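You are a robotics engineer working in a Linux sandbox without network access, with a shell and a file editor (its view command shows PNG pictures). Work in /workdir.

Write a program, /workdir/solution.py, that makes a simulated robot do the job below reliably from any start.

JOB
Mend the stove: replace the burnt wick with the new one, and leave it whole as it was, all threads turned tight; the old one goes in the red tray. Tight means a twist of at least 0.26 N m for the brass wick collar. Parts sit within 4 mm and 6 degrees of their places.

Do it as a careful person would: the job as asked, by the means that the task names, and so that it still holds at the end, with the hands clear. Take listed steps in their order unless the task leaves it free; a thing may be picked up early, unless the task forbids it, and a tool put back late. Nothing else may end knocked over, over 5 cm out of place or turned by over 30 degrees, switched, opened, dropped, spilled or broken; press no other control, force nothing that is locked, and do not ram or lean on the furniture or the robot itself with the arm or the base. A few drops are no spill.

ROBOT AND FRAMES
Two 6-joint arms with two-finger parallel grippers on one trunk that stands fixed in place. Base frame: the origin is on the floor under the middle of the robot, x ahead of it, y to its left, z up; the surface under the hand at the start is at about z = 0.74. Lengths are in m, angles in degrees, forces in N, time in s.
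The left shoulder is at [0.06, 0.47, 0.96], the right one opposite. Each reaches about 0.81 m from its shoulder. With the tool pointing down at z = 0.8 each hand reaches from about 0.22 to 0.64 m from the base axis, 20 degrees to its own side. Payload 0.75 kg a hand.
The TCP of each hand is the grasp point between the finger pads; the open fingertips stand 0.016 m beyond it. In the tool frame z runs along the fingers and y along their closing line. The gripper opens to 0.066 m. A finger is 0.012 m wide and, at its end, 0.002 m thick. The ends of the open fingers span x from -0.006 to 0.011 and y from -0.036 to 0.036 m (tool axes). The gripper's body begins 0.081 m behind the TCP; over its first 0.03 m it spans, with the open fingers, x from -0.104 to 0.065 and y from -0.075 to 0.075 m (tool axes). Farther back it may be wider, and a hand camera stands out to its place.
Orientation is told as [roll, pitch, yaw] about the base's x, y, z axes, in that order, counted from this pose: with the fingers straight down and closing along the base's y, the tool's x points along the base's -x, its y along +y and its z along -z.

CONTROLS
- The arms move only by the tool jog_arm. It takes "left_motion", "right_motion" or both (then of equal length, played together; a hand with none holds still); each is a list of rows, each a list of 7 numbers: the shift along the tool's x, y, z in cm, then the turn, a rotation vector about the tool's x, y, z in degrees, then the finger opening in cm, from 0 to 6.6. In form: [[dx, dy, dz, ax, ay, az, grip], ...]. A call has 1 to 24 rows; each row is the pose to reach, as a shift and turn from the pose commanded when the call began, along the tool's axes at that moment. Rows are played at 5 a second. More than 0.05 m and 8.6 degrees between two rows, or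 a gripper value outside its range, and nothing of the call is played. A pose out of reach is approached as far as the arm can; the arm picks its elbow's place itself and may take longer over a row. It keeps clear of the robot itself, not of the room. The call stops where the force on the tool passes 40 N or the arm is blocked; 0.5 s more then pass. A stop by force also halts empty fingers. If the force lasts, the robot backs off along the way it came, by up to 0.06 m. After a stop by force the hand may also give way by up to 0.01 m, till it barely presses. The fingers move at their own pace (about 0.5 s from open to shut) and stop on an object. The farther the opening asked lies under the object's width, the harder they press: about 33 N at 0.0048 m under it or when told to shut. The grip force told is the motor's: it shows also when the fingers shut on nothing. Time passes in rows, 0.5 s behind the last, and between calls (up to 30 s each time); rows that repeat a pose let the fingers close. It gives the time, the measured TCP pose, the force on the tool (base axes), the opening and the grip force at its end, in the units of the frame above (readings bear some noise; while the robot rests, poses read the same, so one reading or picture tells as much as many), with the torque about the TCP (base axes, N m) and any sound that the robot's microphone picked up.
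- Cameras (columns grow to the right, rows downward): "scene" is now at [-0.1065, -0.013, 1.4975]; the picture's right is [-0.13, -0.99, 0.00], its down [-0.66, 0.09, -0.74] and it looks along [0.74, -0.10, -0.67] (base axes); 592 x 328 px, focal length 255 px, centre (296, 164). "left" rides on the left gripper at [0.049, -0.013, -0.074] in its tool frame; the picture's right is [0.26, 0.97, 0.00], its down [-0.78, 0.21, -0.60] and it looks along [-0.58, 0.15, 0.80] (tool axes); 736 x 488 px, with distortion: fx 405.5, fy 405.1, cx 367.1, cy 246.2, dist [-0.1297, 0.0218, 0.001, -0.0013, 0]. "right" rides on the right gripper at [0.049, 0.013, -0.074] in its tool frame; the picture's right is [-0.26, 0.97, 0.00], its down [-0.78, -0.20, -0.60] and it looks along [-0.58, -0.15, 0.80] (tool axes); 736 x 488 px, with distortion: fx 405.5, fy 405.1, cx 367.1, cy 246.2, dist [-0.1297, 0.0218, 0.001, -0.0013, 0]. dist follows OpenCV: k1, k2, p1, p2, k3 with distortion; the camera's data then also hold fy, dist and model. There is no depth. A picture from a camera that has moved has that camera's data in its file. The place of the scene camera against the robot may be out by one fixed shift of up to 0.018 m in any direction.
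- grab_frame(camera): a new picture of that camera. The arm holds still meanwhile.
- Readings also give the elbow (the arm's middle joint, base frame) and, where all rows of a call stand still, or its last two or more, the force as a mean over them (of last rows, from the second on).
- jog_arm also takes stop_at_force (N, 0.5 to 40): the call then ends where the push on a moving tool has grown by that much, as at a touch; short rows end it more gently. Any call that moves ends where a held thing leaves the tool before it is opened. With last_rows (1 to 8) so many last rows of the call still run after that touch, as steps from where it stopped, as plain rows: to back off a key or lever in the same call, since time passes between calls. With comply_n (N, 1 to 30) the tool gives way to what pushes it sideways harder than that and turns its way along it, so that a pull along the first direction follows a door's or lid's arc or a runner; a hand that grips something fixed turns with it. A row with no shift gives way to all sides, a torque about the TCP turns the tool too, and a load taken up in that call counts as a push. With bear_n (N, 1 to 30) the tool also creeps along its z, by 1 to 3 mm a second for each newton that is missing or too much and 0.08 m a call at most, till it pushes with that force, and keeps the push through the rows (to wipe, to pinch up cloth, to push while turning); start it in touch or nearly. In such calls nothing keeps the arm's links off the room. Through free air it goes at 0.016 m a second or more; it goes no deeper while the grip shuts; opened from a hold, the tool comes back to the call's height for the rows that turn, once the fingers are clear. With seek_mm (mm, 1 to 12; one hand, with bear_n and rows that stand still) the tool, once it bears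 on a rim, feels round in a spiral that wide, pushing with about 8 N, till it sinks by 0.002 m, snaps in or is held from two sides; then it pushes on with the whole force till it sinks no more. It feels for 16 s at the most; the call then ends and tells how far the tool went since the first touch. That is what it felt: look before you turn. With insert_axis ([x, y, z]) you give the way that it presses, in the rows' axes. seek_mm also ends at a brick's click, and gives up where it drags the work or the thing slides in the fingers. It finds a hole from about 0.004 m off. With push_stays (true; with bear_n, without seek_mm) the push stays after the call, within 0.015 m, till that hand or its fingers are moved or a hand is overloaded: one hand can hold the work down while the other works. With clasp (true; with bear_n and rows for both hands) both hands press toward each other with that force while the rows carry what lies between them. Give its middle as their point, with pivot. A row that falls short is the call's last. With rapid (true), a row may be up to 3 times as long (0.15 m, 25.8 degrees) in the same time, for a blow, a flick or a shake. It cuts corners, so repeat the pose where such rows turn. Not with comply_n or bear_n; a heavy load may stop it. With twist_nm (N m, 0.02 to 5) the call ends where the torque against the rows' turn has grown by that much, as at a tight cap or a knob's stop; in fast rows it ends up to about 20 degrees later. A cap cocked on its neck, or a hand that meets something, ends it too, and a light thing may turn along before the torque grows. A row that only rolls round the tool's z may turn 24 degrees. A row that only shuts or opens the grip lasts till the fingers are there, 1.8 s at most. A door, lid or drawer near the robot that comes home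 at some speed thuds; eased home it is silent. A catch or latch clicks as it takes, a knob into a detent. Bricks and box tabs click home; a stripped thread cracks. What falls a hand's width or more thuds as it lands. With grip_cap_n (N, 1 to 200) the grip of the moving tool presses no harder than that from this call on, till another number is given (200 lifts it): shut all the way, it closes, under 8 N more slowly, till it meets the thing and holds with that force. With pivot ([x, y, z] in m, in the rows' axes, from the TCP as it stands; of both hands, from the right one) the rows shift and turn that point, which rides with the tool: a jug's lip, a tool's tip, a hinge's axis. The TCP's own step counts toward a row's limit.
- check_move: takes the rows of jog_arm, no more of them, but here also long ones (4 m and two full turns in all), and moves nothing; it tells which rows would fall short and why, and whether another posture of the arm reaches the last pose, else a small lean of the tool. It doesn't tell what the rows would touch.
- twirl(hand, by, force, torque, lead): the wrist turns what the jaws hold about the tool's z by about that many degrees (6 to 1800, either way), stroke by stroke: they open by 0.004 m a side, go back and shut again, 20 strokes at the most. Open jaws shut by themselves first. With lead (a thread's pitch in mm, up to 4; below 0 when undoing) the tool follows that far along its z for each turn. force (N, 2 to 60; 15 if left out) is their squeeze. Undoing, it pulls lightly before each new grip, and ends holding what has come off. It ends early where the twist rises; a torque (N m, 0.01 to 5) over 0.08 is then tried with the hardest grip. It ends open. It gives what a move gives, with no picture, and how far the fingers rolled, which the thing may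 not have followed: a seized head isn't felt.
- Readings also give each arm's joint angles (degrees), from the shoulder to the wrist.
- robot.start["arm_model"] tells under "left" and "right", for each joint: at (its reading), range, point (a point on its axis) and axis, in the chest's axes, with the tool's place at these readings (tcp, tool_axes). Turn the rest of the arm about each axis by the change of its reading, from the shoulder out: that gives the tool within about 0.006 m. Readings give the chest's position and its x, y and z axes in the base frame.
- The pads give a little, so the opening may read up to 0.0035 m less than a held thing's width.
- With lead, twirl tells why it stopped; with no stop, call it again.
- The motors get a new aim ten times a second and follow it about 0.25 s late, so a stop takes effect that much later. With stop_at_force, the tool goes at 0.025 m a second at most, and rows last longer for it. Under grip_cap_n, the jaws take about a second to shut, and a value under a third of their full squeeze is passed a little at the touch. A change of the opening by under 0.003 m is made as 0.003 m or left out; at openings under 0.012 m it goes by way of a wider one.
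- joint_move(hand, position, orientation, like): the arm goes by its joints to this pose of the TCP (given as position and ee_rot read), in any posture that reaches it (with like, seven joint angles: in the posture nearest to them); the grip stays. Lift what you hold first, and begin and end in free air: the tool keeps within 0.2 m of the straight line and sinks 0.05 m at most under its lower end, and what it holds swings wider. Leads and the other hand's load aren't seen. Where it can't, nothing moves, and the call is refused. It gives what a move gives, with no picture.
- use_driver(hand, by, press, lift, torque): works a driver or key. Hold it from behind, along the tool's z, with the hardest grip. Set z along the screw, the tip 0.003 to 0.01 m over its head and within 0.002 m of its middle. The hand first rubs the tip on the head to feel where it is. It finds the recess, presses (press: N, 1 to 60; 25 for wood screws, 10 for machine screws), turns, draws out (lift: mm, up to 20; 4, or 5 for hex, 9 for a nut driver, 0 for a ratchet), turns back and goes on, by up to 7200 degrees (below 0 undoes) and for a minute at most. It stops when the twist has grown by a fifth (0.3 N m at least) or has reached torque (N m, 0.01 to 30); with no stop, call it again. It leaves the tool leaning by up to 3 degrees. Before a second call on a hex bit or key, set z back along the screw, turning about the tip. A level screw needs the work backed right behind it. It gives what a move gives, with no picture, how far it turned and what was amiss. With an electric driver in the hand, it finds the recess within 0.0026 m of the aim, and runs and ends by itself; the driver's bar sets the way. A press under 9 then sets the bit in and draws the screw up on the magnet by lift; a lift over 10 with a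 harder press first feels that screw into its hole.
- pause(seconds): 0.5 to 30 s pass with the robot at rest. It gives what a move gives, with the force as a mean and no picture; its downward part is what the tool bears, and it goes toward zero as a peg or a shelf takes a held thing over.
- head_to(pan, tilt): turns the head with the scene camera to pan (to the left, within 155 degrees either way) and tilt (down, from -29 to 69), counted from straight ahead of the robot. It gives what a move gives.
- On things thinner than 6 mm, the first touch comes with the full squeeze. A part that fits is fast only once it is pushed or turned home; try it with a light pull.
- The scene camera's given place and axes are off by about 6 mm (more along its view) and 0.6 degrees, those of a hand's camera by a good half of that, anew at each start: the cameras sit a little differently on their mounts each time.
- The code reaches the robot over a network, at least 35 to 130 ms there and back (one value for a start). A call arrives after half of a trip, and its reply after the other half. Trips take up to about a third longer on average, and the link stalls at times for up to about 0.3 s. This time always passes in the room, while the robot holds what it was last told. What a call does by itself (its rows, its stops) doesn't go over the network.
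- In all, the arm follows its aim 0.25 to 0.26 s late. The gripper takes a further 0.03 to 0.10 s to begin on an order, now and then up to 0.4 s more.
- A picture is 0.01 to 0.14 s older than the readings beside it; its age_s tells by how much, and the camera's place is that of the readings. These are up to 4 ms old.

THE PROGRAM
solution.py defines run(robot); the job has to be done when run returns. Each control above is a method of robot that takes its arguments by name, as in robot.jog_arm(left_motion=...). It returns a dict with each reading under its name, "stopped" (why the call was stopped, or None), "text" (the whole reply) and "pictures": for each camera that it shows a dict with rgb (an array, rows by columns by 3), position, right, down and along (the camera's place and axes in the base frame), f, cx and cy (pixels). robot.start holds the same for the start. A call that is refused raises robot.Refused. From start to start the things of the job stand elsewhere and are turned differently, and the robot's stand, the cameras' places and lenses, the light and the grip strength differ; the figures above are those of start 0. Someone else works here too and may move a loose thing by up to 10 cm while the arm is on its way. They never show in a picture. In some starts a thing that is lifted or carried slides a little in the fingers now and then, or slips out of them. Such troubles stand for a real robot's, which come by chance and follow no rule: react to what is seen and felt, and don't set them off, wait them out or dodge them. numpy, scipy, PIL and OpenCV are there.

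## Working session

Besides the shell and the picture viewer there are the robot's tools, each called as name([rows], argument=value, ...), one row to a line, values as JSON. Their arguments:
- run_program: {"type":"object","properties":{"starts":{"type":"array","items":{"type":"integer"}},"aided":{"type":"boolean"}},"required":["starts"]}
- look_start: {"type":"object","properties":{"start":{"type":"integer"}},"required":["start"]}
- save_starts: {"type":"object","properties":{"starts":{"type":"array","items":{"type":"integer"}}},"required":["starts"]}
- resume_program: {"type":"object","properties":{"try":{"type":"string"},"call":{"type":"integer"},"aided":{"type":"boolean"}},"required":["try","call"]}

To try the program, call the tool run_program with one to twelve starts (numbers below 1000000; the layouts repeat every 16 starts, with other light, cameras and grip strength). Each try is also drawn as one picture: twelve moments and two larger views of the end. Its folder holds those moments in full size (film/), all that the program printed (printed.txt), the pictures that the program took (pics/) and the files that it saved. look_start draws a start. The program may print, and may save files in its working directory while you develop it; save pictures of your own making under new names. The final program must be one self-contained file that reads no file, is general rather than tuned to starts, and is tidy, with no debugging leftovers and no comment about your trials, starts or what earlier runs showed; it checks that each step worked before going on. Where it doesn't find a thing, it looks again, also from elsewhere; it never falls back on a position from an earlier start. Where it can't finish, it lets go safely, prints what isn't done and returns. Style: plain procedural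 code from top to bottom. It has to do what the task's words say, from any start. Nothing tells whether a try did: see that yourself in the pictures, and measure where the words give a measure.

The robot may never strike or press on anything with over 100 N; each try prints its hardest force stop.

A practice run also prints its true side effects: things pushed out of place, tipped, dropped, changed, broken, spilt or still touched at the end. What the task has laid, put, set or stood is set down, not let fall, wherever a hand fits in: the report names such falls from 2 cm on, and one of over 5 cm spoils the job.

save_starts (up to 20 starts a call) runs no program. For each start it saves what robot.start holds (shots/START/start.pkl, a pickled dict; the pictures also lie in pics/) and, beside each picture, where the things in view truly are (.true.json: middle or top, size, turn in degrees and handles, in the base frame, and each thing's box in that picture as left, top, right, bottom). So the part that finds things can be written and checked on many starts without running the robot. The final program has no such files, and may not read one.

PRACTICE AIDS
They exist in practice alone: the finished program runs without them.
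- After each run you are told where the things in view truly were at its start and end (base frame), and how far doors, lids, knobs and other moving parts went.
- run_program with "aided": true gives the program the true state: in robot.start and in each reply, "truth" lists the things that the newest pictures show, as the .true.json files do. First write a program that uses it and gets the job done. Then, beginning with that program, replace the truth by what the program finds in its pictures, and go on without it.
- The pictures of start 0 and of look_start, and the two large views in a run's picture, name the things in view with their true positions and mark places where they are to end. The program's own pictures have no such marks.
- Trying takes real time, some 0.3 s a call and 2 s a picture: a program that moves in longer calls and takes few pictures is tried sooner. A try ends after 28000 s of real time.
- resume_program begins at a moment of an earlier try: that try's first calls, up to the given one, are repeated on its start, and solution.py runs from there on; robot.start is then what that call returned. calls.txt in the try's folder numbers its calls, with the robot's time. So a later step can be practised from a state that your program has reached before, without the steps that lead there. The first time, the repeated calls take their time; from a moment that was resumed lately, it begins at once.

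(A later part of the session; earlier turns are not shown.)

```bash
cd /workdir && cat src/10_head.py src/30_things.py src/70_carry.py
```

```text
"""Replaces the wick of a paraffin stove.

The stove and its parts are found by laying the edges of solid models on the camera pictures. The arm
is calibrated on the stove, and every grasp and every fit is aimed by a fresh look of the hand camera.
"""
from itertools import chain, compress, islice, product

import cv2
import numpy as np
from numpy.linalg import inv, norm
from scipy.ndimage import maximum_filter
from scipy.optimize import least_squares
from scipy.spatial import ConvexHull
from scipy.spatial.distance import cdist
from scipy.spatial.transform import Rotation


class Record:
    """A bundle of named values."""

    def __init__(self, **values):
        vars(self).update(values)


class Trouble(Exception):
    """A step that did not work and may be tried again."""


class GiveUp(Exception):
    """Something that keeps the job from being finished."""


world = Record()


# ---------------------------------------------------------------- the things of the job

# Shapes are in mm, with z up from the tank's foot as the stove stands whole.
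TANK = [turned((80, 9, 'green'), (86, 12, 'cream'), (86, 16, 'green'), (85, 17, 'green'), (85, 45, 'green'),
               (81.3, 52, 'green'), (74, 55, 'green'), (63.7, 55, 'green'), (63.7, 63, 'green'), (0, 63)),
        turned((0, 105.3, 'brass'), (10.8, 105.3, 'brass'), (10.8, 109.3, 'brass'), (0, 109.3),
               at=pose((0, 0, 0.0384), (0, -90, 0))),
        turned((0, -7.5, 'brass'), (11.8, -7.5, 'brass'), (11.8, 0, 'brass'), (0, 0),
               at=pose(turn=(0, 0, -55.2)) @ pose((-0.0983, 0, 0.0467), (0, -60, 0)))]
TUBE = [turned((25.4, 63, 'brass'), (25.4, 73.3, 'brass'), (24, 75, 'brass'), (15.3, 75, 'brass'),
               (15.3, 115.3, 'brass'), (12.7, 118, 'brass'), (10, 118, 'brass'), (8.4, 116.5, 'pit'),
               (8.4, 90, 'pit'), (0, 90))]
OLD_WICK = [turned((23.6, 75, 'steel'), (23.6, 80.3, 'steel'), (19.8, 80.3, 'brown'), (19.8, 111.3, 'black'),
                   (19.8, 121, 'black'), (16.3, 121, 'black'), (16.3, 75, 'steel'), (23.6, 75))]
NEW_WICK = [turned((23.6, 75, 'iron'), (23.6, 80.3, 'steel'), (19.9, 80.3, 'white'), (19.9, 121, 'white'),
                   (16.3, 121, 'iron'), (16.3, 75, 'steel'), (23.6, 75))]
COLLAR = [turned((29, 64, 'brass'), (29, 85, 'brass'), (24.2, 85.8, 'brass'), (24.2, 115, 'brass'),
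                 (20.9, 115, 'brown'), (20.9, 82, 'brown'), (26, 82, 'brown'), (26, 64, 'brass'), (29, 64))]
SPREADER = [turned((0, 100.3, 'iron'), (7.4, 100.3, 'iron'), (7.4, 118, 'iron'), (13.4, 118, 'black'),
                   (13.4, 131, 'iron'), (22.5, 131, 'iron'), (22.5, 138, 'iron'), (12, 139.4, 'iron'), (0, 140))]
CONE = [turned((40, 63, 'steel'), (29, 120, 'steel'), (29.1, 145.3, 'steel'), (17.8, 145.3, 'pit'),
               (17.8, 143, 'pit'), (27, 143, 'pit'), (27, 120, 'pit'), (31, 67, 'steel'), (31, 63, 'steel'), (40, 63))]
CHIMNEY = [turned((69.1, 56, 'green'), (69.1, 61.2, 'cream'), (69.1, 141.6, 'green'), (69.1, 146.2, 'cream'),
                  (69.1, 152, 'cream'), (37, 152, 'black'), (37, 163, 'black'), (33.5, 163, 'unknown'),
                  (33.5, 150, 'unknown'), (0, 150, 'unknown'), (33.5, 150, 'beige'), (66, 150, 'cream'),
                  (66, 56, 'cream'), (69.1, 56))] + [
    box((-6.8, 6.8), (side * 66, side * 101.1), (107, 126.7), 'black') for side in (1, -1)] + [
    panel(70.0, [(21, 96), (21, 120), (15, 88), (15, 128), (5, 88), (5, 128)], 'brass'),
    panel(70.5, [(17.3, 98), (17.3, 118), (13, 92), (13, 124), (4.5, 92), (4.5, 124)], 'black')]
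PLATE = [turned((38.4, 152, 'green'), (82, 152, 'green'), (82, 172, 'green'), (76.1, 172, 'unknown'),
                (76.1, 159.4, 'unknown'), (72, 159.4, 'green'), (38.4, 159.4, 'green'), (38.4, 152))]
REST = [turned((75.6, 159, 'black'), (75.6, 165.4, 'slate'), (65, 165.4, 'black'), (65, 159))] + [
    box((19.3, 74.2), (-3.8, 3.8), (165.4, 186.4), 'black', pose(turn=(0, 0, 45 + 90 * k))) for k in range(4)]
TRAY = [hull([(sx * (half - cut), sy * (half - 6 + cut), z) for half, z in ((51, 0), (55, 30)) for cut in (0, 6)
              for sx in (1, -1) for sy in (1, -1)], 'red')]

# The robot's own stand, in the base frame.
STAND_FRONT, STAND_TOP = 0.173, 0.885
STAND = [box((-150, 1000 * STAND_FRONT), (-580, 580), (600, 1000 * STAND_TOP), 'unknown')]
STAND_EDGE = np.linspace((STAND_FRONT, -0.58, STAND_TOP), (STAND_FRONT, 0.58, STAND_TOP), 100)


def new_thing(name, solids, foot, top, radius, period=0, floor=0):
    """A thing with its frame in the middle of its foot; it looks the same after `period` degrees (0: round)."""
    solids = moved(pose((0, 0, -foot / 1000)), solids)
    edges = [edge_points(solid, 0.004)[0] - (0, 0, 2) for solid in moved(pose((0, 0, 2)), solids)]
    return Record(name=name, solids=solids, points=np.vstack([np.zeros((1, 3))] + edges), seat=foot / 1000,
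                  height=(top - foot) / 1000, radius=radius / 1000, period=period, floor=floor / 1000,
                  frame=np.eye(4), known=False, fallen=False, on=None, guide=None)


def new_hold(height, width, opening, out=0, wall=False, leans=(10, 20, 30, 38, 45, 52), tilt=0, margin=0, slack=0.08):
    """A way to take a part: at `height` mm and `out` mm from its axis, where it is `width` mm thick, with some `slack`.

    The fingers open to `opening` cm; on a `wall` they close along the radius, or on the ends at a `tilt` of 90.
    The hand may lean about their closing line by one of `leans`, and keeps `margin` mm off other things.
    """
    return Record(height=height / 1000, width=width / 1000, opening=opening, out=out / 1000, wall=wall, tilt=tilt,
                  leans=(0, 20, -20, 35, -35, 50, -50) if wall else leans, margin=margin / 1000, slack=slack)


def crosswise(height, width, opening):
    """A last resort for shifting a round part that lies awkwardly: across it, from any side."""
    return new_hold(height, width, opening, leans=(90, 70, 110, 52, 128, 35, 145), margin=-4)


def by_ends(middle, length):
    """The same, by its two ends, where the fingertips may sink into its bore."""
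    return new_hold(middle, length, length / 10 + 1.4, wall=True, tilt=90, margin=-4, slack=0.25)


def new_part(thing, guide, entry, top, foot, lying=(), squeeze=200):
    """Adds its holds, and the guide that centres it from `entry` mm above its seat."""
    vars(thing).update(guide=guide, entry=entry / 1000, top=top, foot=foot, lying=lying, squeeze=squeeze, misses=[])
    return thing


def describe_things():
    w, steep = world, (0, 10, 20, 30, 38, 45, 52)
    w.tank = new_thing('tank', TANK, 0, 63, 110, period=360)
    w.tube = new_thing('wick tube', TUBE, 63, 118, 26)
    w.tray = new_thing('red tray', TRAY, 0, 30, 74, period=90, floor=4)
    w.old_wick, w.new_wick = (
        new_part(new_thing(name, solids, 75, 121, 24), w.tank, 43, new_hold(113, 38.6, 5.8),
                 new_hold(78, 43.5, 6.4, leans=steep + (70, 90)),
                 [crosswise(78, 43.5, 6.0), crosswise(110, 38.6, 5.4), by_ends(98, 45)], squeeze=20)
        for name, solids in (('burnt wick', OLD_WICK), ('new wick', NEW_WICK)))
    w.collar = new_part(new_thing('wick collar', COLLAR, 64, 115, 29), w.tank, 33,
                        new_hold(106, 46.3, 6.4, leans=steep), new_hold(70, 57, 6.6, leans=steep + (70, 90)),
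                        [crosswise(74, 57, 6.6), crosswise(102, 46.3, 6.0), by_ends(89.5, 50)])
    w.spreader = new_part(new_thing('flame spreader', SPREADER, 100.3, 140, 23), w.tank, 18,
                          new_hold(139, 43.7, 6.2), new_hold(101, 13.6, 4.0, leans=steep), [crosswise(135, 43.7, 5.8)])
    w.cone = new_part(new_thing('burner cone', CONE, 63, 145.3, 40), w.tank, 20,
                      new_hold(140, 56.6, 6.6, leans=(15, 25, 35, 45, 52)),
                      new_hold(58, 8.5, 3.2, out=35.5, wall=True), [crosswise(136, 56.6, 6.6)], squeeze=20)
    w.chimney = new_part(new_thing('chimney', CHIMNEY, 56, 163, 102, period=360), w.tank, 7,
                         new_hold(169, 3.7, 3.0, out=35, wall=True), new_hold(64, 3.1, 3.0, out=67.5, wall=True))
    w.plate = new_part(new_thing('top plate', PLATE, 152, 172, 82), w.chimney, 11,
                       new_hold(177, 5.1, 3.0, out=79, wall=True), new_hold(152.5, 43, 6.2, out=60.2, wall=True))
    w.rest = new_part(new_thing('pan rest', REST, 159, 187, 75, period=90), w.plate, 13,
                      *(new_hold(height, 7.7, 3.0, out=32, leans=steep) for height in (184, 167)))
    w.covers = [w.spreader, w.cone, w.chimney, w.plate, w.rest]
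    w.things = [w.tank, w.tube, w.tray, w.old_wick, w.new_wick, w.collar] + w.covers
    for part in [w.tube, w.old_wick, w.collar] + w.covers:
        part.on, part.frame, part.known = part.guide or w.tank, pose((0, 0, part.seat)), True


def root(thing):
    """The thing at the bottom of the pile that a thing belongs to."""
    return thing if thing.on is None else root(thing.on)


def pile(thing):
    """A thing and all that rests on it."""
    return [thing] + [rider for other in world.things if other.on is thing for rider in pile(other)]


def pile_solids(thing):
    return [solid for other in pile(thing) for solid in moved(inv(thing.frame) @ other.frame, other.solids)]


def shift_pile(thing, frame):
    """Notes a new pose for a thing, taking along what rests on it."""
    motion = frame @ inv(thing.frame)
    for other in pile(thing):
        other.frame = motion @ other.frame


def middle_of(thing):
    return apply(thing.frame, (0, 0, thing.height / 2))


def top_of(thing):
    """The height of the pile on an upright thing."""
    return max(other.frame[2, 3] + other.height for other in pile(thing))


def extent(thing, frame):
    """The upright cylinder round a thing in this pose: x, y, radius and bottom."""
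    x, y, z = apply(frame, (0, 0, thing.height / 2))
    along, across = abs(frame[2, 2]), norm(frame[:2, 2])
    return x, y, np.hypot(thing.radius, across * thing.height / 2), z - along * thing.height / 2 - across * thing.radius


def holder(thing):
    return next((arm for arm in world.arms.values() if arm.held is thing), None)


def obstacles(without=None):
    """Points on the edges of the things that are in no hand; a lost thing is spread over where it may be."""
    clouds = [STAND_EDGE]
    for thing in world.things:
        if thing is not without and not holder(thing):
            points = apply(thing.frame, thing.points)
            clouds.append(points if root(thing).known else (points[::7, None, None] + 0.045 * square(2)).reshape(-1, 3))
    return np.vstack(clouds)


def overlap(part, frame, around, margin=0.006):
    """How far a part at frame must rise to be above the table and the points that lie within margin of it."""
    x, y, radius, bottom = extent(part, frame)
    return around[norm(around[:, :2] - (x, y), axis=1) < radius + margin, 2].max(initial=world.table) - bottom


def lose(thing, fallen):
    """Notes that a thing is not where it was thought to be."""
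    thing.known, thing.fallen, thing.on = False, fallen, None


# ---------------------------------------------------------------- carrying

PRESS = 0.004       # how far the command goes on beyond a touch


def confirm(view, part):
    """Measures a part and what it rests on; what is not there is noted as lost."""
    base_seen = part.on is None or observe_standing(view, root(part)) is not False
    room = 0.008 if part.on is None else 0.005 if part.on is world.tray else 0.0015
    turns = (3, 3, 4) if part.fallen else (1.8, 1.8, 3 if part.period else 0)
    if not observe(view, part, (room, room, 0.004 if part.fallen else 0.002), turns, least=FAINT):
        if not base_seen:
            lose(root(part), fallen=False)
        lose(part, fallen=part.fallen or part.on is not None)
        raise Trouble(f'the {part.name} is not where it should be')


def check_base(view, base):
    """Looks past the held part at where it is to go."""
    bottom = root(base)
    if not still_standing(view, bottom, 0.008 if base is world.tray else 0.003):
        lose(bottom, fallen=False)
        for result in search(view, base, base.frame[:3, 3], 0.12)[:1] if base is world.tray else []:
            note_found(base, result['frame'])
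        raise Trouble(f'the {bottom.name} is not where it was')


def measure_turn(arm, part):
    """Finds from a distance, where handles and knobs show, how a part and the tank under it are turned."""
    view = look_at(arm, middle_of(part), 0.27, lean=15)
    for thing in (part, part.on) if part.on else (part,):
        frame = best_yaw(view, thing.solids, thing.frame, part.period) if thing is part else thing.frame
        result = locate(view, thing.solids, frame, freedoms(frame, 0.002, (0.7, 0.7, 3)), surroundings([thing]))
        if result['share'] > SEEN:
            thing.frame = spun(thing.frame, bearing((inv(thing.frame) @ result['frame'])[:, 0]))


def take(arm, part, hold):
    """Shuts the fingers on the part that lies between them."""
    set_fingers(arm, 0, 200 if hold.wall else part.squeeze)
    if abs(arm.gap - hold.width) > 0.0015 + hold.slack * hold.width:
        set_fingers(arm, hold.opening)
        move(arm, backed(tool_at(arm, arm.aim), STANDOFF))
        raise Trouble(f'the fingers did not close on the {part.name} as they should')
    arm.held, arm.hold, arm.grip = part, hold, inv(part.frame) @ tool(arm)


def come_in(arm, goal):
    """Lines the open hand up with goal, and moves it in along its fingers."""
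    move(arm, backed(goal, STANDOFF - 0.01))
    settle(arm, 0.002)
    stopped = move(arm, goal)
    if not stopped:
        settle(arm, 0.0012, gains=[0.8])
    if stopped or (inv(goal) @ tool(arm))[2, 3] < -0.006:
        move(arm, backed(goal, STANDOFF))
        raise Trouble(f'the {arm.name} hand met something on its way in')
    settle(arm, 0.0012, gains=(0.5, 0.35, 0.25, 0.25, 0.25))


def draw_clear(arm, part):
    """Draws a fallen part away from anything tall that it lies against, so that it cannot hook on when lifted."""
    around, middle = obstacles(part), middle_of(part)
    _, _, radius, bottom = extent(part, part.frame)
    tall = around[(norm((around - middle)[:, :2], axis=1) < radius) & (around[:, 2] > middle[2] + 0.02)]
    if bottom < world.table + 0.005 and len(tall):
        frame = pose(0.035 * toward(bearing(middle - tall.mean(0)))) @ arm.origin
        if all(hover(arm, frame, arm.grip, height) is not None for height in (0.008, headroom(part, frame))):
            move(arm, hover(arm, frame, arm.grip, 0.008), step=0.005)
            arm.origin = frame


def lift_off(arm):
    """Lifts the held part straight off what it rests on; lets go of it there if it sticks."""
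    part, base = arm.held, arm.held.on
    arm.origin = tool_at(arm, arm.aim) @ inv(arm.grip)
    part.on = None
    if part.fallen:
        draw_clear(arm, part)
    stops = [hover(arm, arm.origin, arm.grip, share * headroom(part, arm.origin)) for share in (0.55, 1)]
    for step in (0.007, 0.003):
        if stops[-1] is not None and not move(arm, *stops, step=step):
            if stops[-1][2, 3] - tool(arm)[2, 3] > 0.02:
                break
            return settle(arm, 0.004)
    move(arm, arm.origin @ arm.grip)
    let_go(arm)
    part.on = base
    back_out(arm)
    raise Trouble(f'the {part.name} does not come up')


def pick_up(arm, part, hold, grip):
    calibrate(arm)
    if hold is part.foot:
        calibrate(other_arm(arm))
    go_to_rest(other_arm(arm))
    arm.opening = hold.opening
    part.misses.append(part.frame @ grip)
    travel(arm, backed(part.frame @ grip, STANDOFF))
    confirm(look(arm), part)
    come_in(arm, part.frame @ grip)
    take(arm, part, hold)
    lift_off(arm)
    part.misses.clear()


def wiggle(arm, centre, radius):
    """Circles the pressing hand, so that a part that has caught on a rim finds its way in."""
    circle = [pose(radius * min(1, k / 4) * toward(45 * k)) @ centre for k in range(1, 14)]
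    move(arm, *circle, centre)


def lower(arm, goal, entry):
    """Lowers the held part to goal, minding the fit that begins `entry` above it; tells whether it may be let go."""
    target = goal @ arm.grip
    move(arm, raised(target, entry + 0.006))
    settle(arm, 0.0008 if entry else 0.002)
    for level in [entry - 0.009] * (entry > 0.015) + [0]:
        for count, radius in enumerate((0.004, 0.006, 0.008, None)):
            move(arm, raised(target, level - PRESS), step=0.004)
            height = tool(arm)[2, 3] - target[2, 3]
            if height < level + (0.003 if entry else 0.018) or (count and height < entry - 0.004):
                break
            if radius is None or not entry:
                return False
            wiggle(arm, raised(target, height - PRESS), radius)
    if entry:
        move(arm, raised(target, height))
    return True


def let_go(arm):
    """Takes the push off the held part and opens the fingers."""
    arm.held = None
    arm.trim, arm.aim = np.zeros(6), arm.angles.copy()
    press(arm, 0)
    set_fingers(arm, arm.hold.opening)


def back_out(arm):
    """Draws the open hand back along its fingers, and inward where its reach ends."""
    for inward in (0, 0.005, 0.012):
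        goal = backed(pose(-inward * toward(heading_to(arm, tool(arm)[:3, 3]))) @ tool(arm), STANDOFF)
        if reachable(arm, goal):
            break
    move(arm, goal)


def set_down(arm, base, goal):
    """Carries the held part to goal on base (None: the table), sets it there and looks at how it sits."""
    part, fitted = arm.held, base is arm.held.guide
    for distance in (0.06, 0) if base is world.tray else (0,):
        above = hover(arm, goal, arm.grip, headroom(part, goal))
        travel(arm, backed(above, distance) if distance and reachable(arm, backed(above, distance)) else above)
        view = look(arm)
        observe_held(view, arm)
        if base:
            offset = inv(base.frame) @ goal
            check_base(view, base)
            goal = base.frame @ offset
    if not lower(arm, goal, part.entry * fitted):
        move(arm, above)
        if base:
            put_aside(arm)
        raise Trouble(f'the {part.name} did not go down into its place')
    let_go(arm)
    part.frame, part.on, part.fallen = goal, base, tilt_of(goal) > 4
    back_out(arm)
    before = world.tank.frame
    confirm(look(arm), part)
    if fitted and part.top.out:
        # The wide parts hide the tank and have some play, which must not add up from one to the next.
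        drift = (world.tank.frame - before)[:3, 3]
        shift_pile(world.tank, pose(-unit(drift) * min(norm(drift), 0.001)) @ world.tank.frame)
    if part.period > 90 and not part.fallen:
        measure_turn(arm, part)


def set_on_first(arm, stops):
    """Sets the held part on the first of these things or patches of table that its grip allows."""
    for stop in stops:
        goal = placement(arm, arm.held, stop, arm.grip, 0.002 if stop.solids else SPARE)
        if goal is not None:
            set_down(arm, stop if stop.solids else None, goal)
            return True
    return False


def put_aside(arm):
    """Stands or lays the held part on the nearest free patch of table, or else puts it back where it was."""
    part = arm.held
    spots = islice(free_spots(part.radius, [arm], middle_of(part)[:2]), 12)
    if arm.hold is not part.top or not set_on_first(arm, spots):
        lying = plan_shift(part, [(arm, arm.hold, arm.grip)])[1]
        set_down(arm, None, arm.origin if lying is None else lying)


def hand_over(giver):
    """Turns a part over: it is held out by its foot, and the other hand takes it by its top."""
    part, taker = giver.held, other_arm(giver)
    plan = plan_hand_over(giver, part, giver.grip)
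    if plan is None:
        return put_aside(giver)
    frame, grip = plan
    travel(giver, frame @ giver.grip)
    settle(giver, 0.003)
    taker.opening = part.top.opening
    try:
        travel(taker, backed(part.frame @ grip, 2.5 * STANDOFF))
        for distance, room in ((2.5 * STANDOFF, 0.007), (STANDOFF, 0.003)):
            move(taker, backed(part.frame @ grip, distance))
            if not observe_held(look(taker), giver, room):
                raise Trouble(f'the {part.name} does not show in the {giver.name} hand')
        come_in(taker, part.frame @ grip)
        take(taker, part, part.top)
    except Trouble:
        go_to_rest(taker)
        raise
    let_go(giver)
    back_out(giver)
    go_to_rest(giver)
    taker.origin = giver.origin


def carry_on(part, base):
    """Does the next thing that it takes to get a part onto base."""
    arm = holder(part)
    if arm and part.on:
        let_go(arm)
        back_out(arm)
    elif arm and not root(base).known:
        put_aside(arm)
    elif arm and arm.hold is part.foot:
        hand_over(arm)
    elif arm:
        if arm.hold in part.lying or not set_on_first(arm, chain([base], stopovers(part, base))):
            put_aside(arm)
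    elif not world.tank.known:
        find(world.tank)
    elif not root(part).known:
        find(root(part))
    elif not root(base).known:
        find(root(base))
    elif part is world.collar and is_seated(part):
        unscrew_collar(world.worker)
    else:
        arm, hold, grip = choose_pick(part, base)
        pick_up(arm, part, hold, grip)


def in_place(part, base):
    """Whether the part sits as it should on base, or stands on the table if there is none."""
    if holder(part) or not root(part).known:
        return False
    if base is None:
        return part.on is None and not part.fallen
    if base is part.guide:
        return part.on is base and is_seated(part)
    x, y, z = apply(inv(base.frame), middle_of(part))
    return base.known and max(abs(x), abs(y)) < 0.04 and z < base.floor + part.height / 2 + 0.006


def try_to_bring(part, base, steps):
    """Works at getting a part onto base (None: the table) from wherever it is; tells whether it got there."""
    failures = 0
    for _ in range(steps):
        if in_place(part, base):
            break
        try:
            if failures >= 3 and holder(part) and not part.on:
                failures = 0
                put_aside(holder(part))
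            else:
                carry_on(part, base or choose_park(part))
        except Trouble as trouble:
            print(f'Trying again: {trouble}.')
            failures += 1
    if not in_place(part, base):
        return False
    world.parks.pop(part, None)
    if base is part.guide:
        centre_on_guide(part)
    return True


def bring(part, base=None):
    if not try_to_bring(part, base, 30):
        raise GiveUp(f'the {part.name} could not be brought to its place')


def fit_over(part, under):
    """Fits a part over another; where it does not go in, or has shifted the other, that one is seen to first."""
    for _ in range(4):
        if try_to_bring(part, part.guide, 9) and not is_missing(look(world.worker), under):
            return
        bring(part)
        lose(under, fallen=True)
        bring(under, under.guide)
    raise GiveUp(f'the {part.name} could not be fitted')
```

```bash
cd /workdir && python - <<'E'
import pickle,numpy as np
np.set_printoptions(precision=2,suppress=True,linewidth=170)
o=pickle.load(open('/tmp/o0.pkl','rb'))+pickle.load(open('/tmp/o1.pkl','rb'))
print(len(o))
for n in range(3,8):
    R=np.array([r for k,r in o if k==n])
    print(n,len(R),'shares',R[:,:,2].mean(0))
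    for j,name in enumerate(['chimney','plate','rest','plate+rest'],1):
        d=R[:,j,:2]-R[:,0,:2]
        print('  ',name,d.mean(0),d.std(0),np.linalg.norm(d,axis=1).max().round(2))
E
```

```text
170
3 34 shares [0.55 0.73 0.82 0.55 0.66]
   chimney [-0.09 -0.34] [0.17 0.43] 1.38
   plate [-0.05 -0.14] [0.32 0.41] 1.35
   rest [1.1  0.58] [0.41 0.4 ] 2.35
   plate+rest [-0.05 -0.12] [0.32 0.42] 1.35
4 34 shares [0.61 0.69 0.83 0.48 0.65]
   chimney [-0.52 -0.34] [0.39 0.32] 1.41
   plate [-0.57 -0.44] [0.42 0.27] 1.54
   rest [-0.66 -0.56] [0.48 0.51] 2.01
   plate+rest [-0.59 -0.45] [0.42 0.28] 1.54
5 34 shares [0.6  0.75 0.8  0.64 0.67]
   chimney [-0.1  -0.23] [0.1  0.22] 0.98
   plate [-0.11 -0.17] [0.19 0.19] 0.9
   rest [ 2.17 -0.98] [0.28 0.27] 3.03
   plate+rest [-0.05 -0.27] [0.19 0.2 ] 0.95
6 34 shares [0.59 0.73 0.82 0.61 0.66]
   chimney [0.06 0.26] [0.12 0.39] 1.13
   plate [0.02 0.05] [0.14 0.36] 1.01
   rest [ 1.04 -0.89] [0.21 0.32] 1.92
   plate+rest [0.03 0.03] [0.14 0.37] 1.04
7 34 shares [0.6  0.74 0.79 0.6  0.67]
   chimney [0.1  0.96] [0.2  0.38] 1.57
   plate [-0.05  0.58] [0.18 0.45] 1.39
   rest [ 0.55 -0.55] [0.3  0.52] 1.82
   plate+rest [0.01 0.6 ] [0.19 0.45] 1.45
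```

```bash
cd /workdir && cat src/60_see.py
```

```text
# ---------------------------------------------------------------- looking

SEEN = 0.35     # the share of a model's edges that must match for the thing to count as seen
SURE = 0.47     # the same where it was not expected just so
FAINT = 0.27    # and where it is all but certain to be there


def finger_cover(gap):
    """Solids, in the tool's frame, that take in all of the fingers that the hand camera can see."""
    wedge = [(9, -1, 17), (-3, -1, 17), (9, 2.7, 17), (-3, 2.7, 17), (-21, -1, -70), (-21, 30, -70),
             (20.5, 27, -40), (20.5, -1, -40), (19.5, 30, -70)]
    knuckle = [(x, y, z) for x, z in ((18, -34), (25, -38), (28.5, -45), (27, -53), (18, -70), (5, -70))
               for y in (2, 27)]
    return both_fingers(wedge, 'unknown', gap) + both_fingers(knuckle, 'unknown', gap)


def both_fingers(corners, colour, gap):
    return [hull([(x, side * y, z) for x, y, z in corners], colour, pose((0, side * gap / 2, 0))) for side in (1, -1)]


def look(arm):
    """A picture of the hand camera, with its pose and what hides parts of it."""
    view = prepare(world.robot.grab_frame(camera=arm.name)['pictures'][arm.name])
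    view.update(pose=tool(arm) @ arm.mount, cover=moved(inv(arm.mount), finger_cover(arm.gap)))
    return view


def look_from_head(pan, tilt):
    for arm in world.arms.values():
        if not arm.held:
            go_to_rest(arm)
    call('head_to', pan=pan, tilt=tilt)
    picture = world.robot.grab_frame(camera='scene')['pictures']['scene']
    return dict(prepare(picture), pose=pose(world.head_error) @ camera_pose(picture), cover=[])


def viewing_pose(arm, target, distance, lean=0, turn=0, spin=0):
    """A pose within reach, as near as may be to the one asked for, from which the hand camera faces target."""
    for scale, more in product((1, 0.85, 1.2, 0.7, 1.45), (0, 10, 20, 30, -15, -30, -45)):
        axes = hand_pose((0, 0, 0), heading_to(arm, target) + turn, lean + more, spin)
        camera = axes @ arm.mount
        eye = target - scale * distance * camera[:3, 2]
        goal = pose(eye - camera[:3, 3]) @ axes
        hidden = np.interp(STAND_TOP, (target[2], eye[2]), (target[0], eye[0])) < STAND_FRONT + 0.02
        if not hidden and reachable(arm, goal) and shortfall(arm, posture(arm, goal), OPEN, obstacles(), CLEARANCE) < 0:
            return goal
    return None


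def look_at(arm, target, distance, **way):
    arm.opening = OPEN
    goal = viewing_pose(arm, target, distance, **way)
    if goal is None:
        raise Trouble(f'the {arm.name} hand cannot get a view of {np.round(target, 2)}')
    go_to_rest(other_arm(arm))
    travel(arm, goal)
    return look(arm)


def seen_from(view, frame, solids, others):
    """Solids at frame, all that may hide them, and the way up, in the camera's frame."""
    camera = inv(view['pose'])
    return moved(camera @ frame, solids), view['cover'] + moved(camera, others), camera[:3, 2]


def locate(view, solids, frame, free, others=(), tries=3):
    """Fits solids that lie near frame; `free` are twists in the base frame. Gives the fit, with the new frame."""
    camera = inv(view['pose'])
    turns = free[:, 3:] @ camera[:3, :3].T
    twists = np.c_[free[:, :3] @ camera[:3, :3].T + np.cross(camera[:3, 3], turns), turns]
    result = fit(view, *seen_from(view, frame, solids, others), twists, (camera @ frame)[:3, 3], tries)
    result['frame'] = view['pose'] @ result['motion'] @ camera @ frame
    return result


def surroundings(without):
    """The solids, in the base frame, of all known things but these; the tray counts only up to its floor."""
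    return STAND + [solid for thing in world.things if root(thing).known and thing not in without
                    for solid in moved(raised(thing.frame, thing.floor and thing.floor - thing.height), thing.solids)]


def in_sight(view, solids, frame, others):
    return len(visible_edges(view, *seen_from(view, frame, solids, others))[0]) >= 30


def observe(view, thing, shifts, turns, frame=None, least=SEEN):
    """Measures a thing, with what rests on it, near where it should be: True, False, or None if it is hidden."""
    frame = thing.frame if frame is None else frame
    solids, others = pile_solids(thing), surroundings(pile(thing))
    if not in_sight(view, solids, frame, others):
        return None
    result = locate(view, solids, frame, freedoms(pose(apply(frame, (0, 0, thing.height / 2))), shifts, turns), others)
    if result['share'] < least:
        return False
    shift_pile(thing, result['frame'])
    return True


def observe_standing(view, thing, shift=0.006):
    """Measures a thing that stands flat on the table."""
    flat = pose((*thing.frame[:2, 3], world.table), (0, 0, bearing(thing.frame[:, 0])))
    return observe(view, thing, (shift, shift, 0.0015), (0.4, 0.4, 3 if thing.period else 0), flat)


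def still_standing(view, thing, shift):
    """The same from a poor angle or from afar, where a shift of a few millimetres is put down to the view."""
    before = thing.frame
    seen = observe_standing(view, thing, shift)
    if norm(thing.frame[:2, 3] - before[:2, 3]) < 0.005:
        shift_pile(thing, before)
    return seen is not False


def is_missing(view, part):
    """Whether a part that is partly covered fails to show where it should."""
    others, free = surroundings([part]), freedoms(pose(middle_of(part)), 0.0015, (1, 1, 2))
    return in_sight(view, part.solids, part.frame, others) and (
        locate(view, part.solids, part.frame, free, others)['share'] < SEEN + 0.05)


def observe_held(view, arm, room=0.0):
    """Measures how the held part sits in the fingers, where it may have slid or swivelled; tells whether it shows."""
    part, hand, fits = arm.held, tool(arm), []
    slides = [(slide, 0, 2) for slide in (0.006, 0.012, 0.018)]
    swivels = [(0, swivel, 2) for swivel in (-12, 12, -24, 24)]
    for slide, swivel, scale in [(0, 0, 1), (0, 0, 3)] + slides + swivels:
        frame = raised(hand @ pose(turn=(0, swivel, 0)) @ inv(arm.grip), -slide)
        free = freedoms(hand, np.hypot(np.array([0.002, 0.001, 0.002]) * scale, room), np.array([2, 3, 2]) * scale)
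        fits.append(locate(view, part.solids, frame, free, surroundings([part])))
        if fits[0]['share'] > SURE + 0.1:
            break
    best = max(fits, key=lambda result: result['share'] + 0.08 * (result is fits[0]))
    shows = best['share'] > (SEEN + 0.05 if best is fits[0] else SURE)
    if shows:
        part.frame = best['frame']
        arm.grip = inv(part.frame) @ hand
    return shows


def is_round(solid):
    return 'points' in solid and norm(solid['at'][:2, 2:]) < 0.005


def best_yaw(view, solids, frame, period):
    """Turns a frame about its own axis till the handles, knobs and bars among the solids match best."""
    odd, plain = [s for s in solids if not is_round(s)], [s for s in solids if is_round(s)]

    def match(yaw):
        points, normals, steps = visible_edges(view, *seen_from(view, spun(frame, yaw), odd, moved(frame, plain)))
        shown = response(view, 'coarse', project(view, points)[:, None], normals, steps) if len(points) else 0
        return np.sum(np.tanh(shown / 0.2) - 0.2) - abs(yaw) / 60

    return spun(frame, max(np.arange(-period / 2, period / 2, 2.5), key=match))


# ---------------------------------------------------------------- calibrating

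def calibrate_mount(arm):
    """Finds the camera's place on the hand from the open fingers, held over bare table."""
    tips = [(x, y, z) for xs, width, z in (((7.9, -1.9), 1.7, 16), ((14.5, -8.6), 15.2, -16))
            for x in xs for y in (0, width)]
    shafts = [(x, y, z) for xs, width, z in (((15.5, -9.6), 16, -14), ((30, -20), 36, -60))
              for x in xs for y in (-1, width)]
    for spot in islice(free_spots(0.1, [arm], (0.45, arm.side * 0.3)), 3):
        view = look_at(arm, spot.frame[:3, 3], 0.22)
        fits = []
        for depth in (-0.005, 0, 0.005):
            guess = pose((0, 0, depth)) @ inv(arm.mount)
            result = fit(view, moved(guess, both_fingers(tips, 'black', arm.gap)),
                         moved(guess, both_fingers(shafts, 'unknown', arm.gap)), np.array([0, 0, -1.0]),
                         freedoms(np.eye(4), 0.003, 0.3), guess[:3, 3])
            fits.append((result['share'], inv(result['motion'] @ guess)))
        share, mount = max(fits, key=lambda pair: pair[0])
        if share > 0.45:
            arm.mount = mount
            return
    raise GiveUp(f'the {arm.name} camera does not show its fingers')


def solve_calibration(arm, sightings, stove, stove_fixed):
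    """Joint offsets, stove pose and camera mount that best explain how the hand camera saw the stove.

    Also gives how far the sightings miss, in their usual errors, and which of them misses most.
    """
    def unpack(x):
        place = pose(stove[:3, 3] + x[9:12], (0, 0, bearing(stove[:, 0]) + x[12]))
        return x[:6], x[6:9], place, arm.mount @ pose(x[13:16], x[16:])

    def misses(x):
        offsets, shift, place, mount = unpack(x)
        out, drift = [], []
        for angles, seen in sightings:
            frame = pose(shift) @ forward(arm.links, angles + offsets)[0]
            gap, turn = gap_between(frame @ mount @ seen, place)
            out += [gap / 0.0007, turn / (0.2, 0.2, 0.4)]
            drift.append(frame[:3, 3] - forward(arm.links, angles)[0][:3, 3])
        out += [offsets / (0.5, 0.5, 0.5, 3, 3, 3), x[13:] / (0.0004, 0.0004, 0.0015, 0.3, 0.3, 0.3),
                [(place[2, 3] - world.table) / 0.003], x[9:13] / (0.0003, 0.0003, 0.0003, 0.3) * stove_fixed]
        return np.concatenate(out + [np.mean(drift, 0) / 0.004])

    scale = [1] * 6 + [0.003] * 6 + [1] + [0.001] * 3 + [0.3] * 3
    solution = least_squares(misses, np.zeros(19), loss='soft_l1', f_scale=2, x_scale=scale)
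    worst = norm(solution.fun[:6 * len(sightings)].reshape(-1, 6), axis=1).argmax()
    return unpack(solution.x), np.sqrt(np.mean(solution.fun ** 2)), worst


def sight_stove(view, first):
    """The stove's pose as an uncalibrated arm sees it, or None."""
    tank = world.tank
    solids, frame, others = pile_solids(tank), tank.frame, surroundings(pile(tank))
    about = pose(view['pose'][:3, 3])
    wide = np.vstack([freedoms(about, 0.012, 2.5), freedoms(frame, 0, (0, 0, 2))])
    result = locate(view, [s for s in solids if is_round(s) or not first], frame, wide, others, tries=6)
    frame = best_yaw(view, solids, result['frame'], 360) if first else result['frame']
    for _ in range(3):
        result = locate(view, solids, frame, freedoms(frame, 0.003, (1.5, 1.5, 3)), others)
        frame = result['frame']
    return frame if result['share'] > SEEN else None


def calibrate(arm):
    """Learns where this hand and its camera truly are, from several views of the stove."""
    if arm.calibrated:
        return
    tank, sightings = world.tank, []
    stove_fixed = any(other.calibrated for other in world.arms.values())
    calibrate_mount(arm)
    ways = [(10, 30, 0), (-5, 0, 0), (20, 0, 0), (8, -30, 0), (15, 0, -80), (15, 15, 40), (25, -15, 0), (5, 15, -40)]
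    for lean, turn, spin in ways * 2:
        top = top_of(tank)
        target = np.r_[tank.frame[:2, 3], world.table + 0.6 * (top - world.table)]
        way = dict(lean=lean, turn=turn * arm.side, spin=spin * arm.side)
        if viewing_pose(arm, target, 0.29, **way) is None:
            continue
        view = look_at(arm, target, 0.29, **way)
        frame = sight_stove(view, first=not sightings and not stove_fixed)
        if frame is None:
            continue
        sightings.append((arm.angles.copy(), inv(view['pose']) @ frame))
        stove = tank.frame if stove_fixed else frame
        (arm.offsets, arm.shift, stove, mount), miss, worst = solve_calibration(arm, sightings, stove, stove_fixed)
        shift_pile(tank, stove)
        if len(sightings) >= (3 if stove_fixed else 5):
            if miss < 1.5:
                arm.mount, arm.calibrated = mount, True
                world.table = world.table if stove_fixed else stove[2, 3]
                return
            del sightings[worst]
    raise GiveUp(f'the {arm.name} arm could not be calibrated on the stove')


# ---------------------------------------------------------------- finding

HEAD_VIEWS = (0, 48), (25, 42), (-25, 42), (10, 58)
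WORK_AREA = np.array([0.45, 0.0])


def tipped(thing, tilt, yaw):
    """The thing's frame when it is tilted so far toward the heading yaw, with its middle at the origin."""
    return pose(turn=(0, 0, yaw)) @ pose(turn=(0, tilt, 0)) @ pose((0, 0, -thing.height / 2))


def resting_pose(thing, tilt, yaw):
    """The same, standing on the origin."""
    body = thing.solids[0]
    outline = np.insert(body['points'], 1, 0, axis=1)
    lowest = apply(tipped(thing, tilt, 0) @ body['at'], outline)[:, 2].min()
    return raised(tipped(thing, tilt, yaw), max(-lowest, thing.height / 2 * abs(np.cos(np.radians(tilt)))))


def spins(thing, frames):
    """These frames, each in the turns about its own axis that a search must try for a square or four-barred thing."""
    return [spun(frame, yaw) for frame in frames for yaw in (range(0, 90, 15) if thing.period == 90 else [0])]


def attitudes(thing):
    """The ways in which a thing may rest on the table."""
    ways = [np.eye(4)]
    if thing.fallen:
        lying = min(range(55, 110), key=lambda tilt: apply(resting_pose(thing, tilt, 0), (0, 0, thing.height / 2))[2])
        ways.append(resting_pose(thing, 180, 0))
        ways += [resting_pose(thing, lying, yaw) for yaw in range(0, 360, 20) if thing.height > 0.03]
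    return spins(thing, ways)


def on_table(place):
    return STAND_FRONT < place[0] < world.far_edge


def slants(patch, blur):
    """How clearly, and in which direction, each pixel of a patch lies on an edge, whatever its colours."""
    patch = np.asarray(patch, np.float32)
    sharp, smooth = (cv2.GaussianBlur(patch, (0, 0), sigma) for sigma in (blur, 4))
    down, right = np.gradient(sharp @ OPPONENT.T, axis=(0, 1))
    doubled = ((right + 1j * down) ** 2).sum(2) / (smooth.mean(2) + 0.3 * patch.mean() + 1) ** 2
    doubled /= np.abs(doubled) + 0.002
    return np.dstack([doubled.real, doubled.imag]).astype(np.float32)


def fan(centre, step, count):
    """A square grid of points, `step` apart, that lie round centre on a sphere about the camera."""
    across = unit(np.cross((0, 1, 0), centre))
    offsets = square(count) @ (step * np.array([across, np.cross(unit(centre), across), (0, 0, 0)]))
    angles = norm(offsets, axis=2, keepdims=True) / norm(centre)
    return centre * np.cos(angles) + offsets * np.sinc(angles / np.pi)


def scan(view, model, frames, side, nearer=np.inf):
    """Compares a square of the view with the model's looks at each frame; gives likeness, frame and line of sight.

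    Known things hide the view where they are nearer than `nearer`.
    """
    camera = inv(view['pose'])
    step, half = model.size / 14, 18
    centre = apply(camera @ frames[0], model.middle)
    grid = fan(centre, step, half + int(0.7 * side / step))
    pixels = project(view, grid).astype(np.float32)
    zoom = step * view['focal'][0] / centre[2]
    patch = cv2.remap(cv2.GaussianBlur(view['rgb'], (0, 0), 0.4 * zoom), pixels, None, cv2.INTER_LINEAR,
                      borderMode=cv2.BORDER_REPLICATE)
    rays = (grid / np.maximum(grid[..., 2:], 1e-3))[::2, ::2]
    depths = cast(view['cover'] + moved(camera, model.others), rays.reshape(-1, 3), camera[:3, 2])[0]
    hidden = maximum_filter(depths.reshape(rays.shape[:2]) * norm(rays, axis=2) < nearer, 2)
    hidden = hidden.repeat(2, 0).repeat(2, 1)[:len(grid), :len(grid)]
    seen = slants(patch, 0.8) * (in_picture(view, pixels) & ~hidden)[..., None]
    for frame in frames:
        rays = fan(apply(camera @ frame, model.middle), step, half).reshape(-1, 3)
        depths, colours = cast(moved(camera @ frame, model.solids), rays / rays[:, 2:], camera[:3, 2])
        outline = maximum_filter(np.isfinite(depths).reshape(2 * half + 1, -1), 5).astype(np.float32)
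        expected = slants(np.nan_to_num(colours, nan=40).reshape(*outline.shape, 3), np.hypot(0.9, 0.7 / zoom))
        expected *= outline[..., None]
        energy = cv2.matchTemplate((seen ** 2).sum(2), outline, cv2.TM_CCORR) + 0.1 * outline.sum()
        scores = cv2.matchTemplate(seen, expected, cv2.TM_CCORR) / (norm(expected) + 1e-6) / np.sqrt(energy)
        for row, column in np.argwhere((scores == maximum_filter(scores, 9)) & (scores > 0.15)):
            yield scores[row, column], frame, view['pose'][:3, :3] @ grid[row + half, column + half]


def likeliest(guesses, count):
    return sorted(guesses, key=lambda guess: -guess[0])[:count]


def scattered(guesses, eye, model):
    """The likeliest guesses along each of the few likeliest lines of sight."""
    chosen = []
    for count in (16, 10, 6, 4)[:len(guesses)]:
        sights = np.array([unit(apply(guess[1], model.middle) - eye) for guess in guesses])
        best = max(range(len(guesses)), key=lambda k: guesses[k][0])
        near = norm(sights - sights[best], axis=1) < model.size / norm(guesses[best][1][:3, 3] - eye)
        chosen += likeliest(compress(guesses, near), count)
        guesses = list(compress(guesses, ~near))
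        if not guesses:
            break
    return chosen


def guess_on_table(view, thing, model, centre, span):
    """Poses on the table within `span` of centre that look like the thing, with their freedoms."""
    eye, centre, ways = view['pose'][:3, 3], np.r_[centre[:2], world.table], attitudes(thing)
    side, upright, lying, upturned = 0.2 * norm(centre - eye), [], [], []
    for cell in centre + side * square(int(span / side + 0.5)).reshape(-1, 3):
        shown = in_picture(view, project(view, apply(inv(view['pose']), cell)), -20)
        if shown and any(on_table(cell + (k * side / 2, 0, 0)) for k in (-1, 1)):
            for likeness, frame, sight in scan(view, model, [pose(cell) @ way for way in ways], side):
                middle = apply(frame, model.middle)
                place = eye + sight * (middle[2] - eye[2]) / sight[2]
                if np.abs(place - middle).max() < 0.65 * side and on_table(place):
                    kind = (upright, lying, upturned)[round(tilt_of(frame) / 90)]
                    turns = (1, 1, 6) if kind is upright else (3, 3, 8)
                    free = freedoms(pose(place), (model.size / 12, model.size / 12, 0.003), turns)
                    kind.append((likeness, pose(place - middle) @ frame, free))
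    return likeliest(upright, 4) + likeliest(lying, 9) + likeliest(upturned, 4)


def guess_leaning(view, part, model, centre, span):
    """Poses on or against other things within `span` of centre that look like the part, with their freedoms."""
    eye, around, guesses = view['pose'][:3, 3], obstacles(part)[len(STAND_EDGE):], []
    aim, depth = unit(centre - eye), eye[2] - world.table
    ways = spins(part, [tipped(part, tilt, yaw) for tilt in range(0, 181, 20)
                        for yaw in np.linspace(0, 360, int(18 * np.sin(np.radians(tilt))) + 1, endpoint=False)])
    for distance in np.hypot(depth, norm((centre - eye)[:2]) + span) / 1.12 ** np.arange(10):
        frames = [pose(eye + distance * aim) @ way for way in ways]
        for likeness, frame, sight in scan(view, model, frames, span + model.size, distance - model.size / 3):
            place = eye + sight
            if likeness > 0.25 and place[2] > world.table + 0.01 and cdist([place], around).min() < model.size:
                swing = np.degrees(np.arccos(min(aim @ unit(sight), 1))) * unit(np.cross(aim, sight))
                frame = pose(eye, swing) @ pose(-eye) @ frame
                if overlap(part, frame, around, 0) > -0.015:
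                    about = pose(place, view['pose'][:3, :3])
                    guesses.append((likeness, frame, freedoms(about, (model.size / 10, model.size / 10, 0.012), 8)))
    return scattered(guesses, eye, model)


def is_other_wick(thing, frame):
    """Whether a find of one wick is only the other one."""
    other = {world.old_wick: world.new_wick, world.new_wick: world.old_wick}.get(thing)
    return bool(other) and norm(apply(frame, (0, 0, thing.height / 2)) - middle_of(other)) < 0.03


def ranked(fits):
    return sorted(fits, key=lambda result: -result['share'] - result['likeness'])


def search(view, thing, centre, span):
    """Where a thing may have come to rest within `span` of centre: different fits, the best first."""
    solids = pile_solids(thing)
    top = max((inv(thing.frame) @ other.frame)[2, 3] + other.height for other in pile(thing))
    model = Record(solids=[solid for solid in solids if is_round(solid) or thing.period == 90],
                   others=surroundings(pile(thing)), middle=np.array([0, 0, top / 2]),
                   size=np.hypot(thing.radius, top / 2))
    guesses = guess_on_table(view, thing, model, centre, span)
    if thing.fallen and view['cover']:
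        guesses += guess_leaning(view, thing, model, centre, span)
        guesses += [(0.65, seat, freedoms(seat, 0.004, 4)) for seat in spins(thing, [place_on(thing, thing.guide)])]
    results = []
    for result in ranked(dict(locate(view, model.solids, frame, free, model.others, 1), likeness=likeness, free=free)
                         for likeness, frame, free in guesses):
        ends = [apply(other['frame'], [(0, 0, 0), (0, 0, 0.05)]) for other in [result] + results]
        new = all(norm(other - ends[0], axis=1).max() > 0.01 for other in ends[1:])
        if new and result['count'] > 4 and len(results) < 10 and not is_other_wick(thing, result['frame']):
            results.append(result)
    for result in results:
        if thing.period and any(map(is_round, solids)):
            result['frame'] = best_yaw(view, solids, result['frame'], thing.period)
        result.update(locate(view, solids, result['frame'], result['free'], model.others))
    least = SURE + 0.05 if view['cover'] and not thing.fallen else SEEN
    return ranked(result for result in results if result['share'] > least and result['count'] > 6)


def survey():
    """Notes roughly where the head camera shows the stove, the tray and the new wick."""
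    wanted = [world.tank, world.tray, world.new_wick]
    for pan, tilt in HEAD_VIEWS:
        view = look_from_head(pan, tilt)
        for thing in wanted:
            for result in [] if thing.known else search(view, thing, WORK_AREA, 0.75)[:1]:
                shift_pile(thing, result['frame'])
                thing.known = True
        if all(thing.known for thing in wanted):
            return
    if not world.tank.known:
        raise GiveUp('the stove is nowhere to be seen')


def triangulate(part, frame, first, second):
    """Fits a part in two views by turns, free to slide along the other's line of sight; gives the last two fits."""
    fits = [dict(frame=frame)]
    for view, other, scale in ((second, first, 3), (first, second, 1.5), (second, first, 1)):
        about = pose(apply(fits[-1]['frame'], (0, 0, part.height / 2)), other['pose'][:3, :3])
        free = freedoms(about, (0.003, 0.003, 0.004 * scale), 2 * scale)
        fits.append(locate(view, part.solids, fits[-1]['frame'], free, surroundings([part])))
    return fits[-2:]


def look_again(arm, part, first, frames):
    """Tries the likely frames of a fallen part, place by place, in a view from another side; gives one or None."""
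    middle, last = (0, 0, part.height / 2), part.frame
    for _ in range(3):
        if not frames:
            break
        part.frame, place = frames[0], apply(frames[0], middle)
        turns = (turn for turn in (-50, 50, -25, 25, 0) if viewing_pose(arm, place, 0.26, turn=turn) is not None)
        views = [look_at(arm, place, 0.26, turn=turn) for turn in islice(turns, 1)]
        part.frame = last
        near = [norm(apply(frame, middle) - place) < 0.07 for frame in frames]
        pairs = [triangulate(part, frame, first, second) for frame in compress(frames, near) for second in views]
        for pair in sorted(pairs, key=lambda pair: -sum(result['evidence'] for result in pair)):
            shares = [result['share'] * (result['count'] > 6) for result in pair]
            if min(shares) > SEEN and sum(shares) > 1 and not is_other_wick(part, pair[1]['frame']):
                return pair[1]['frame']
        frames = list(compress(frames, np.logical_not(near)))
    return None


def note_found(thing, frame):
    """Takes a thing's pose; a part that has landed on its seat or on its foot no longer counts as fallen."""
    alike = [spun(frame, yaw) for yaw in range(0, 360, thing.period or 10)]
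    shift_pile(thing, min(alike, key=lambda other: norm(gap_between(thing.frame, other)[1])))
    thing.known = True
    if thing.fallen and is_seated(thing):
        thing.on, thing.fallen = thing.guide, False
        centre_on_guide(thing)
    elif tilt_of(frame) < 4 and abs(frame[2, 3] - world.table) < 0.004:
        thing.fallen = False


def inspect(thing, place, span, distance):
    """Searches round a place with a hand camera; tells whether the thing is there."""
    place = np.r_[place[:2], max(place[2], world.table + thing.height / 2)]
    for arm in sorted(world.arms.values(), key=lambda arm: norm(place - shoulder(arm)) - 0.25 * arm.calibrated):
        if viewing_pose(arm, place, distance) is not None:
            calibrate(arm)
            view = look_at(arm, place, distance)
            if thing.fallen:
                still_standing(view, world.tank, 0.006)
            frames = [result['frame'] for result in search(view, thing, place, span)]
            frame = look_again(arm, thing, view, frames) if thing.fallen else next(iter(frames), None)
            if frame is not None:
                note_found(thing, frame)
            break
    return thing.known


def find(thing):
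    """Looks for a lost thing: round its last place, then with the head, then all over the table."""
    if on_table(middle_of(thing)) and inspect(thing, middle_of(thing), 0.16, 0.32):
        return
    thing.fallen = thing.guide is not None
    for pan, tilt in HEAD_VIEWS[:2]:
        for result in search(look_from_head(pan, tilt), thing, WORK_AREA, 0.75)[:2]:
            if inspect(thing, result['frame'][:3, 3], 0.06, 0.28):
                return
    x, y, _ = world.tank.frame[:3, 3]
    places = [np.array([ahead, y + aside, 0]) for ahead in np.linspace(STAND_FRONT + 0.07, x + 0.03, 3)
              for aside in np.arange(-3, 4) * 0.19]
    for place in sorted(places, key=lambda place: norm((place - middle_of(thing))[:2])):
        if inspect(thing, place, 0.16, 0.34):
            return
    raise GiveUp(f'the {thing.name} is nowhere to be found')
```

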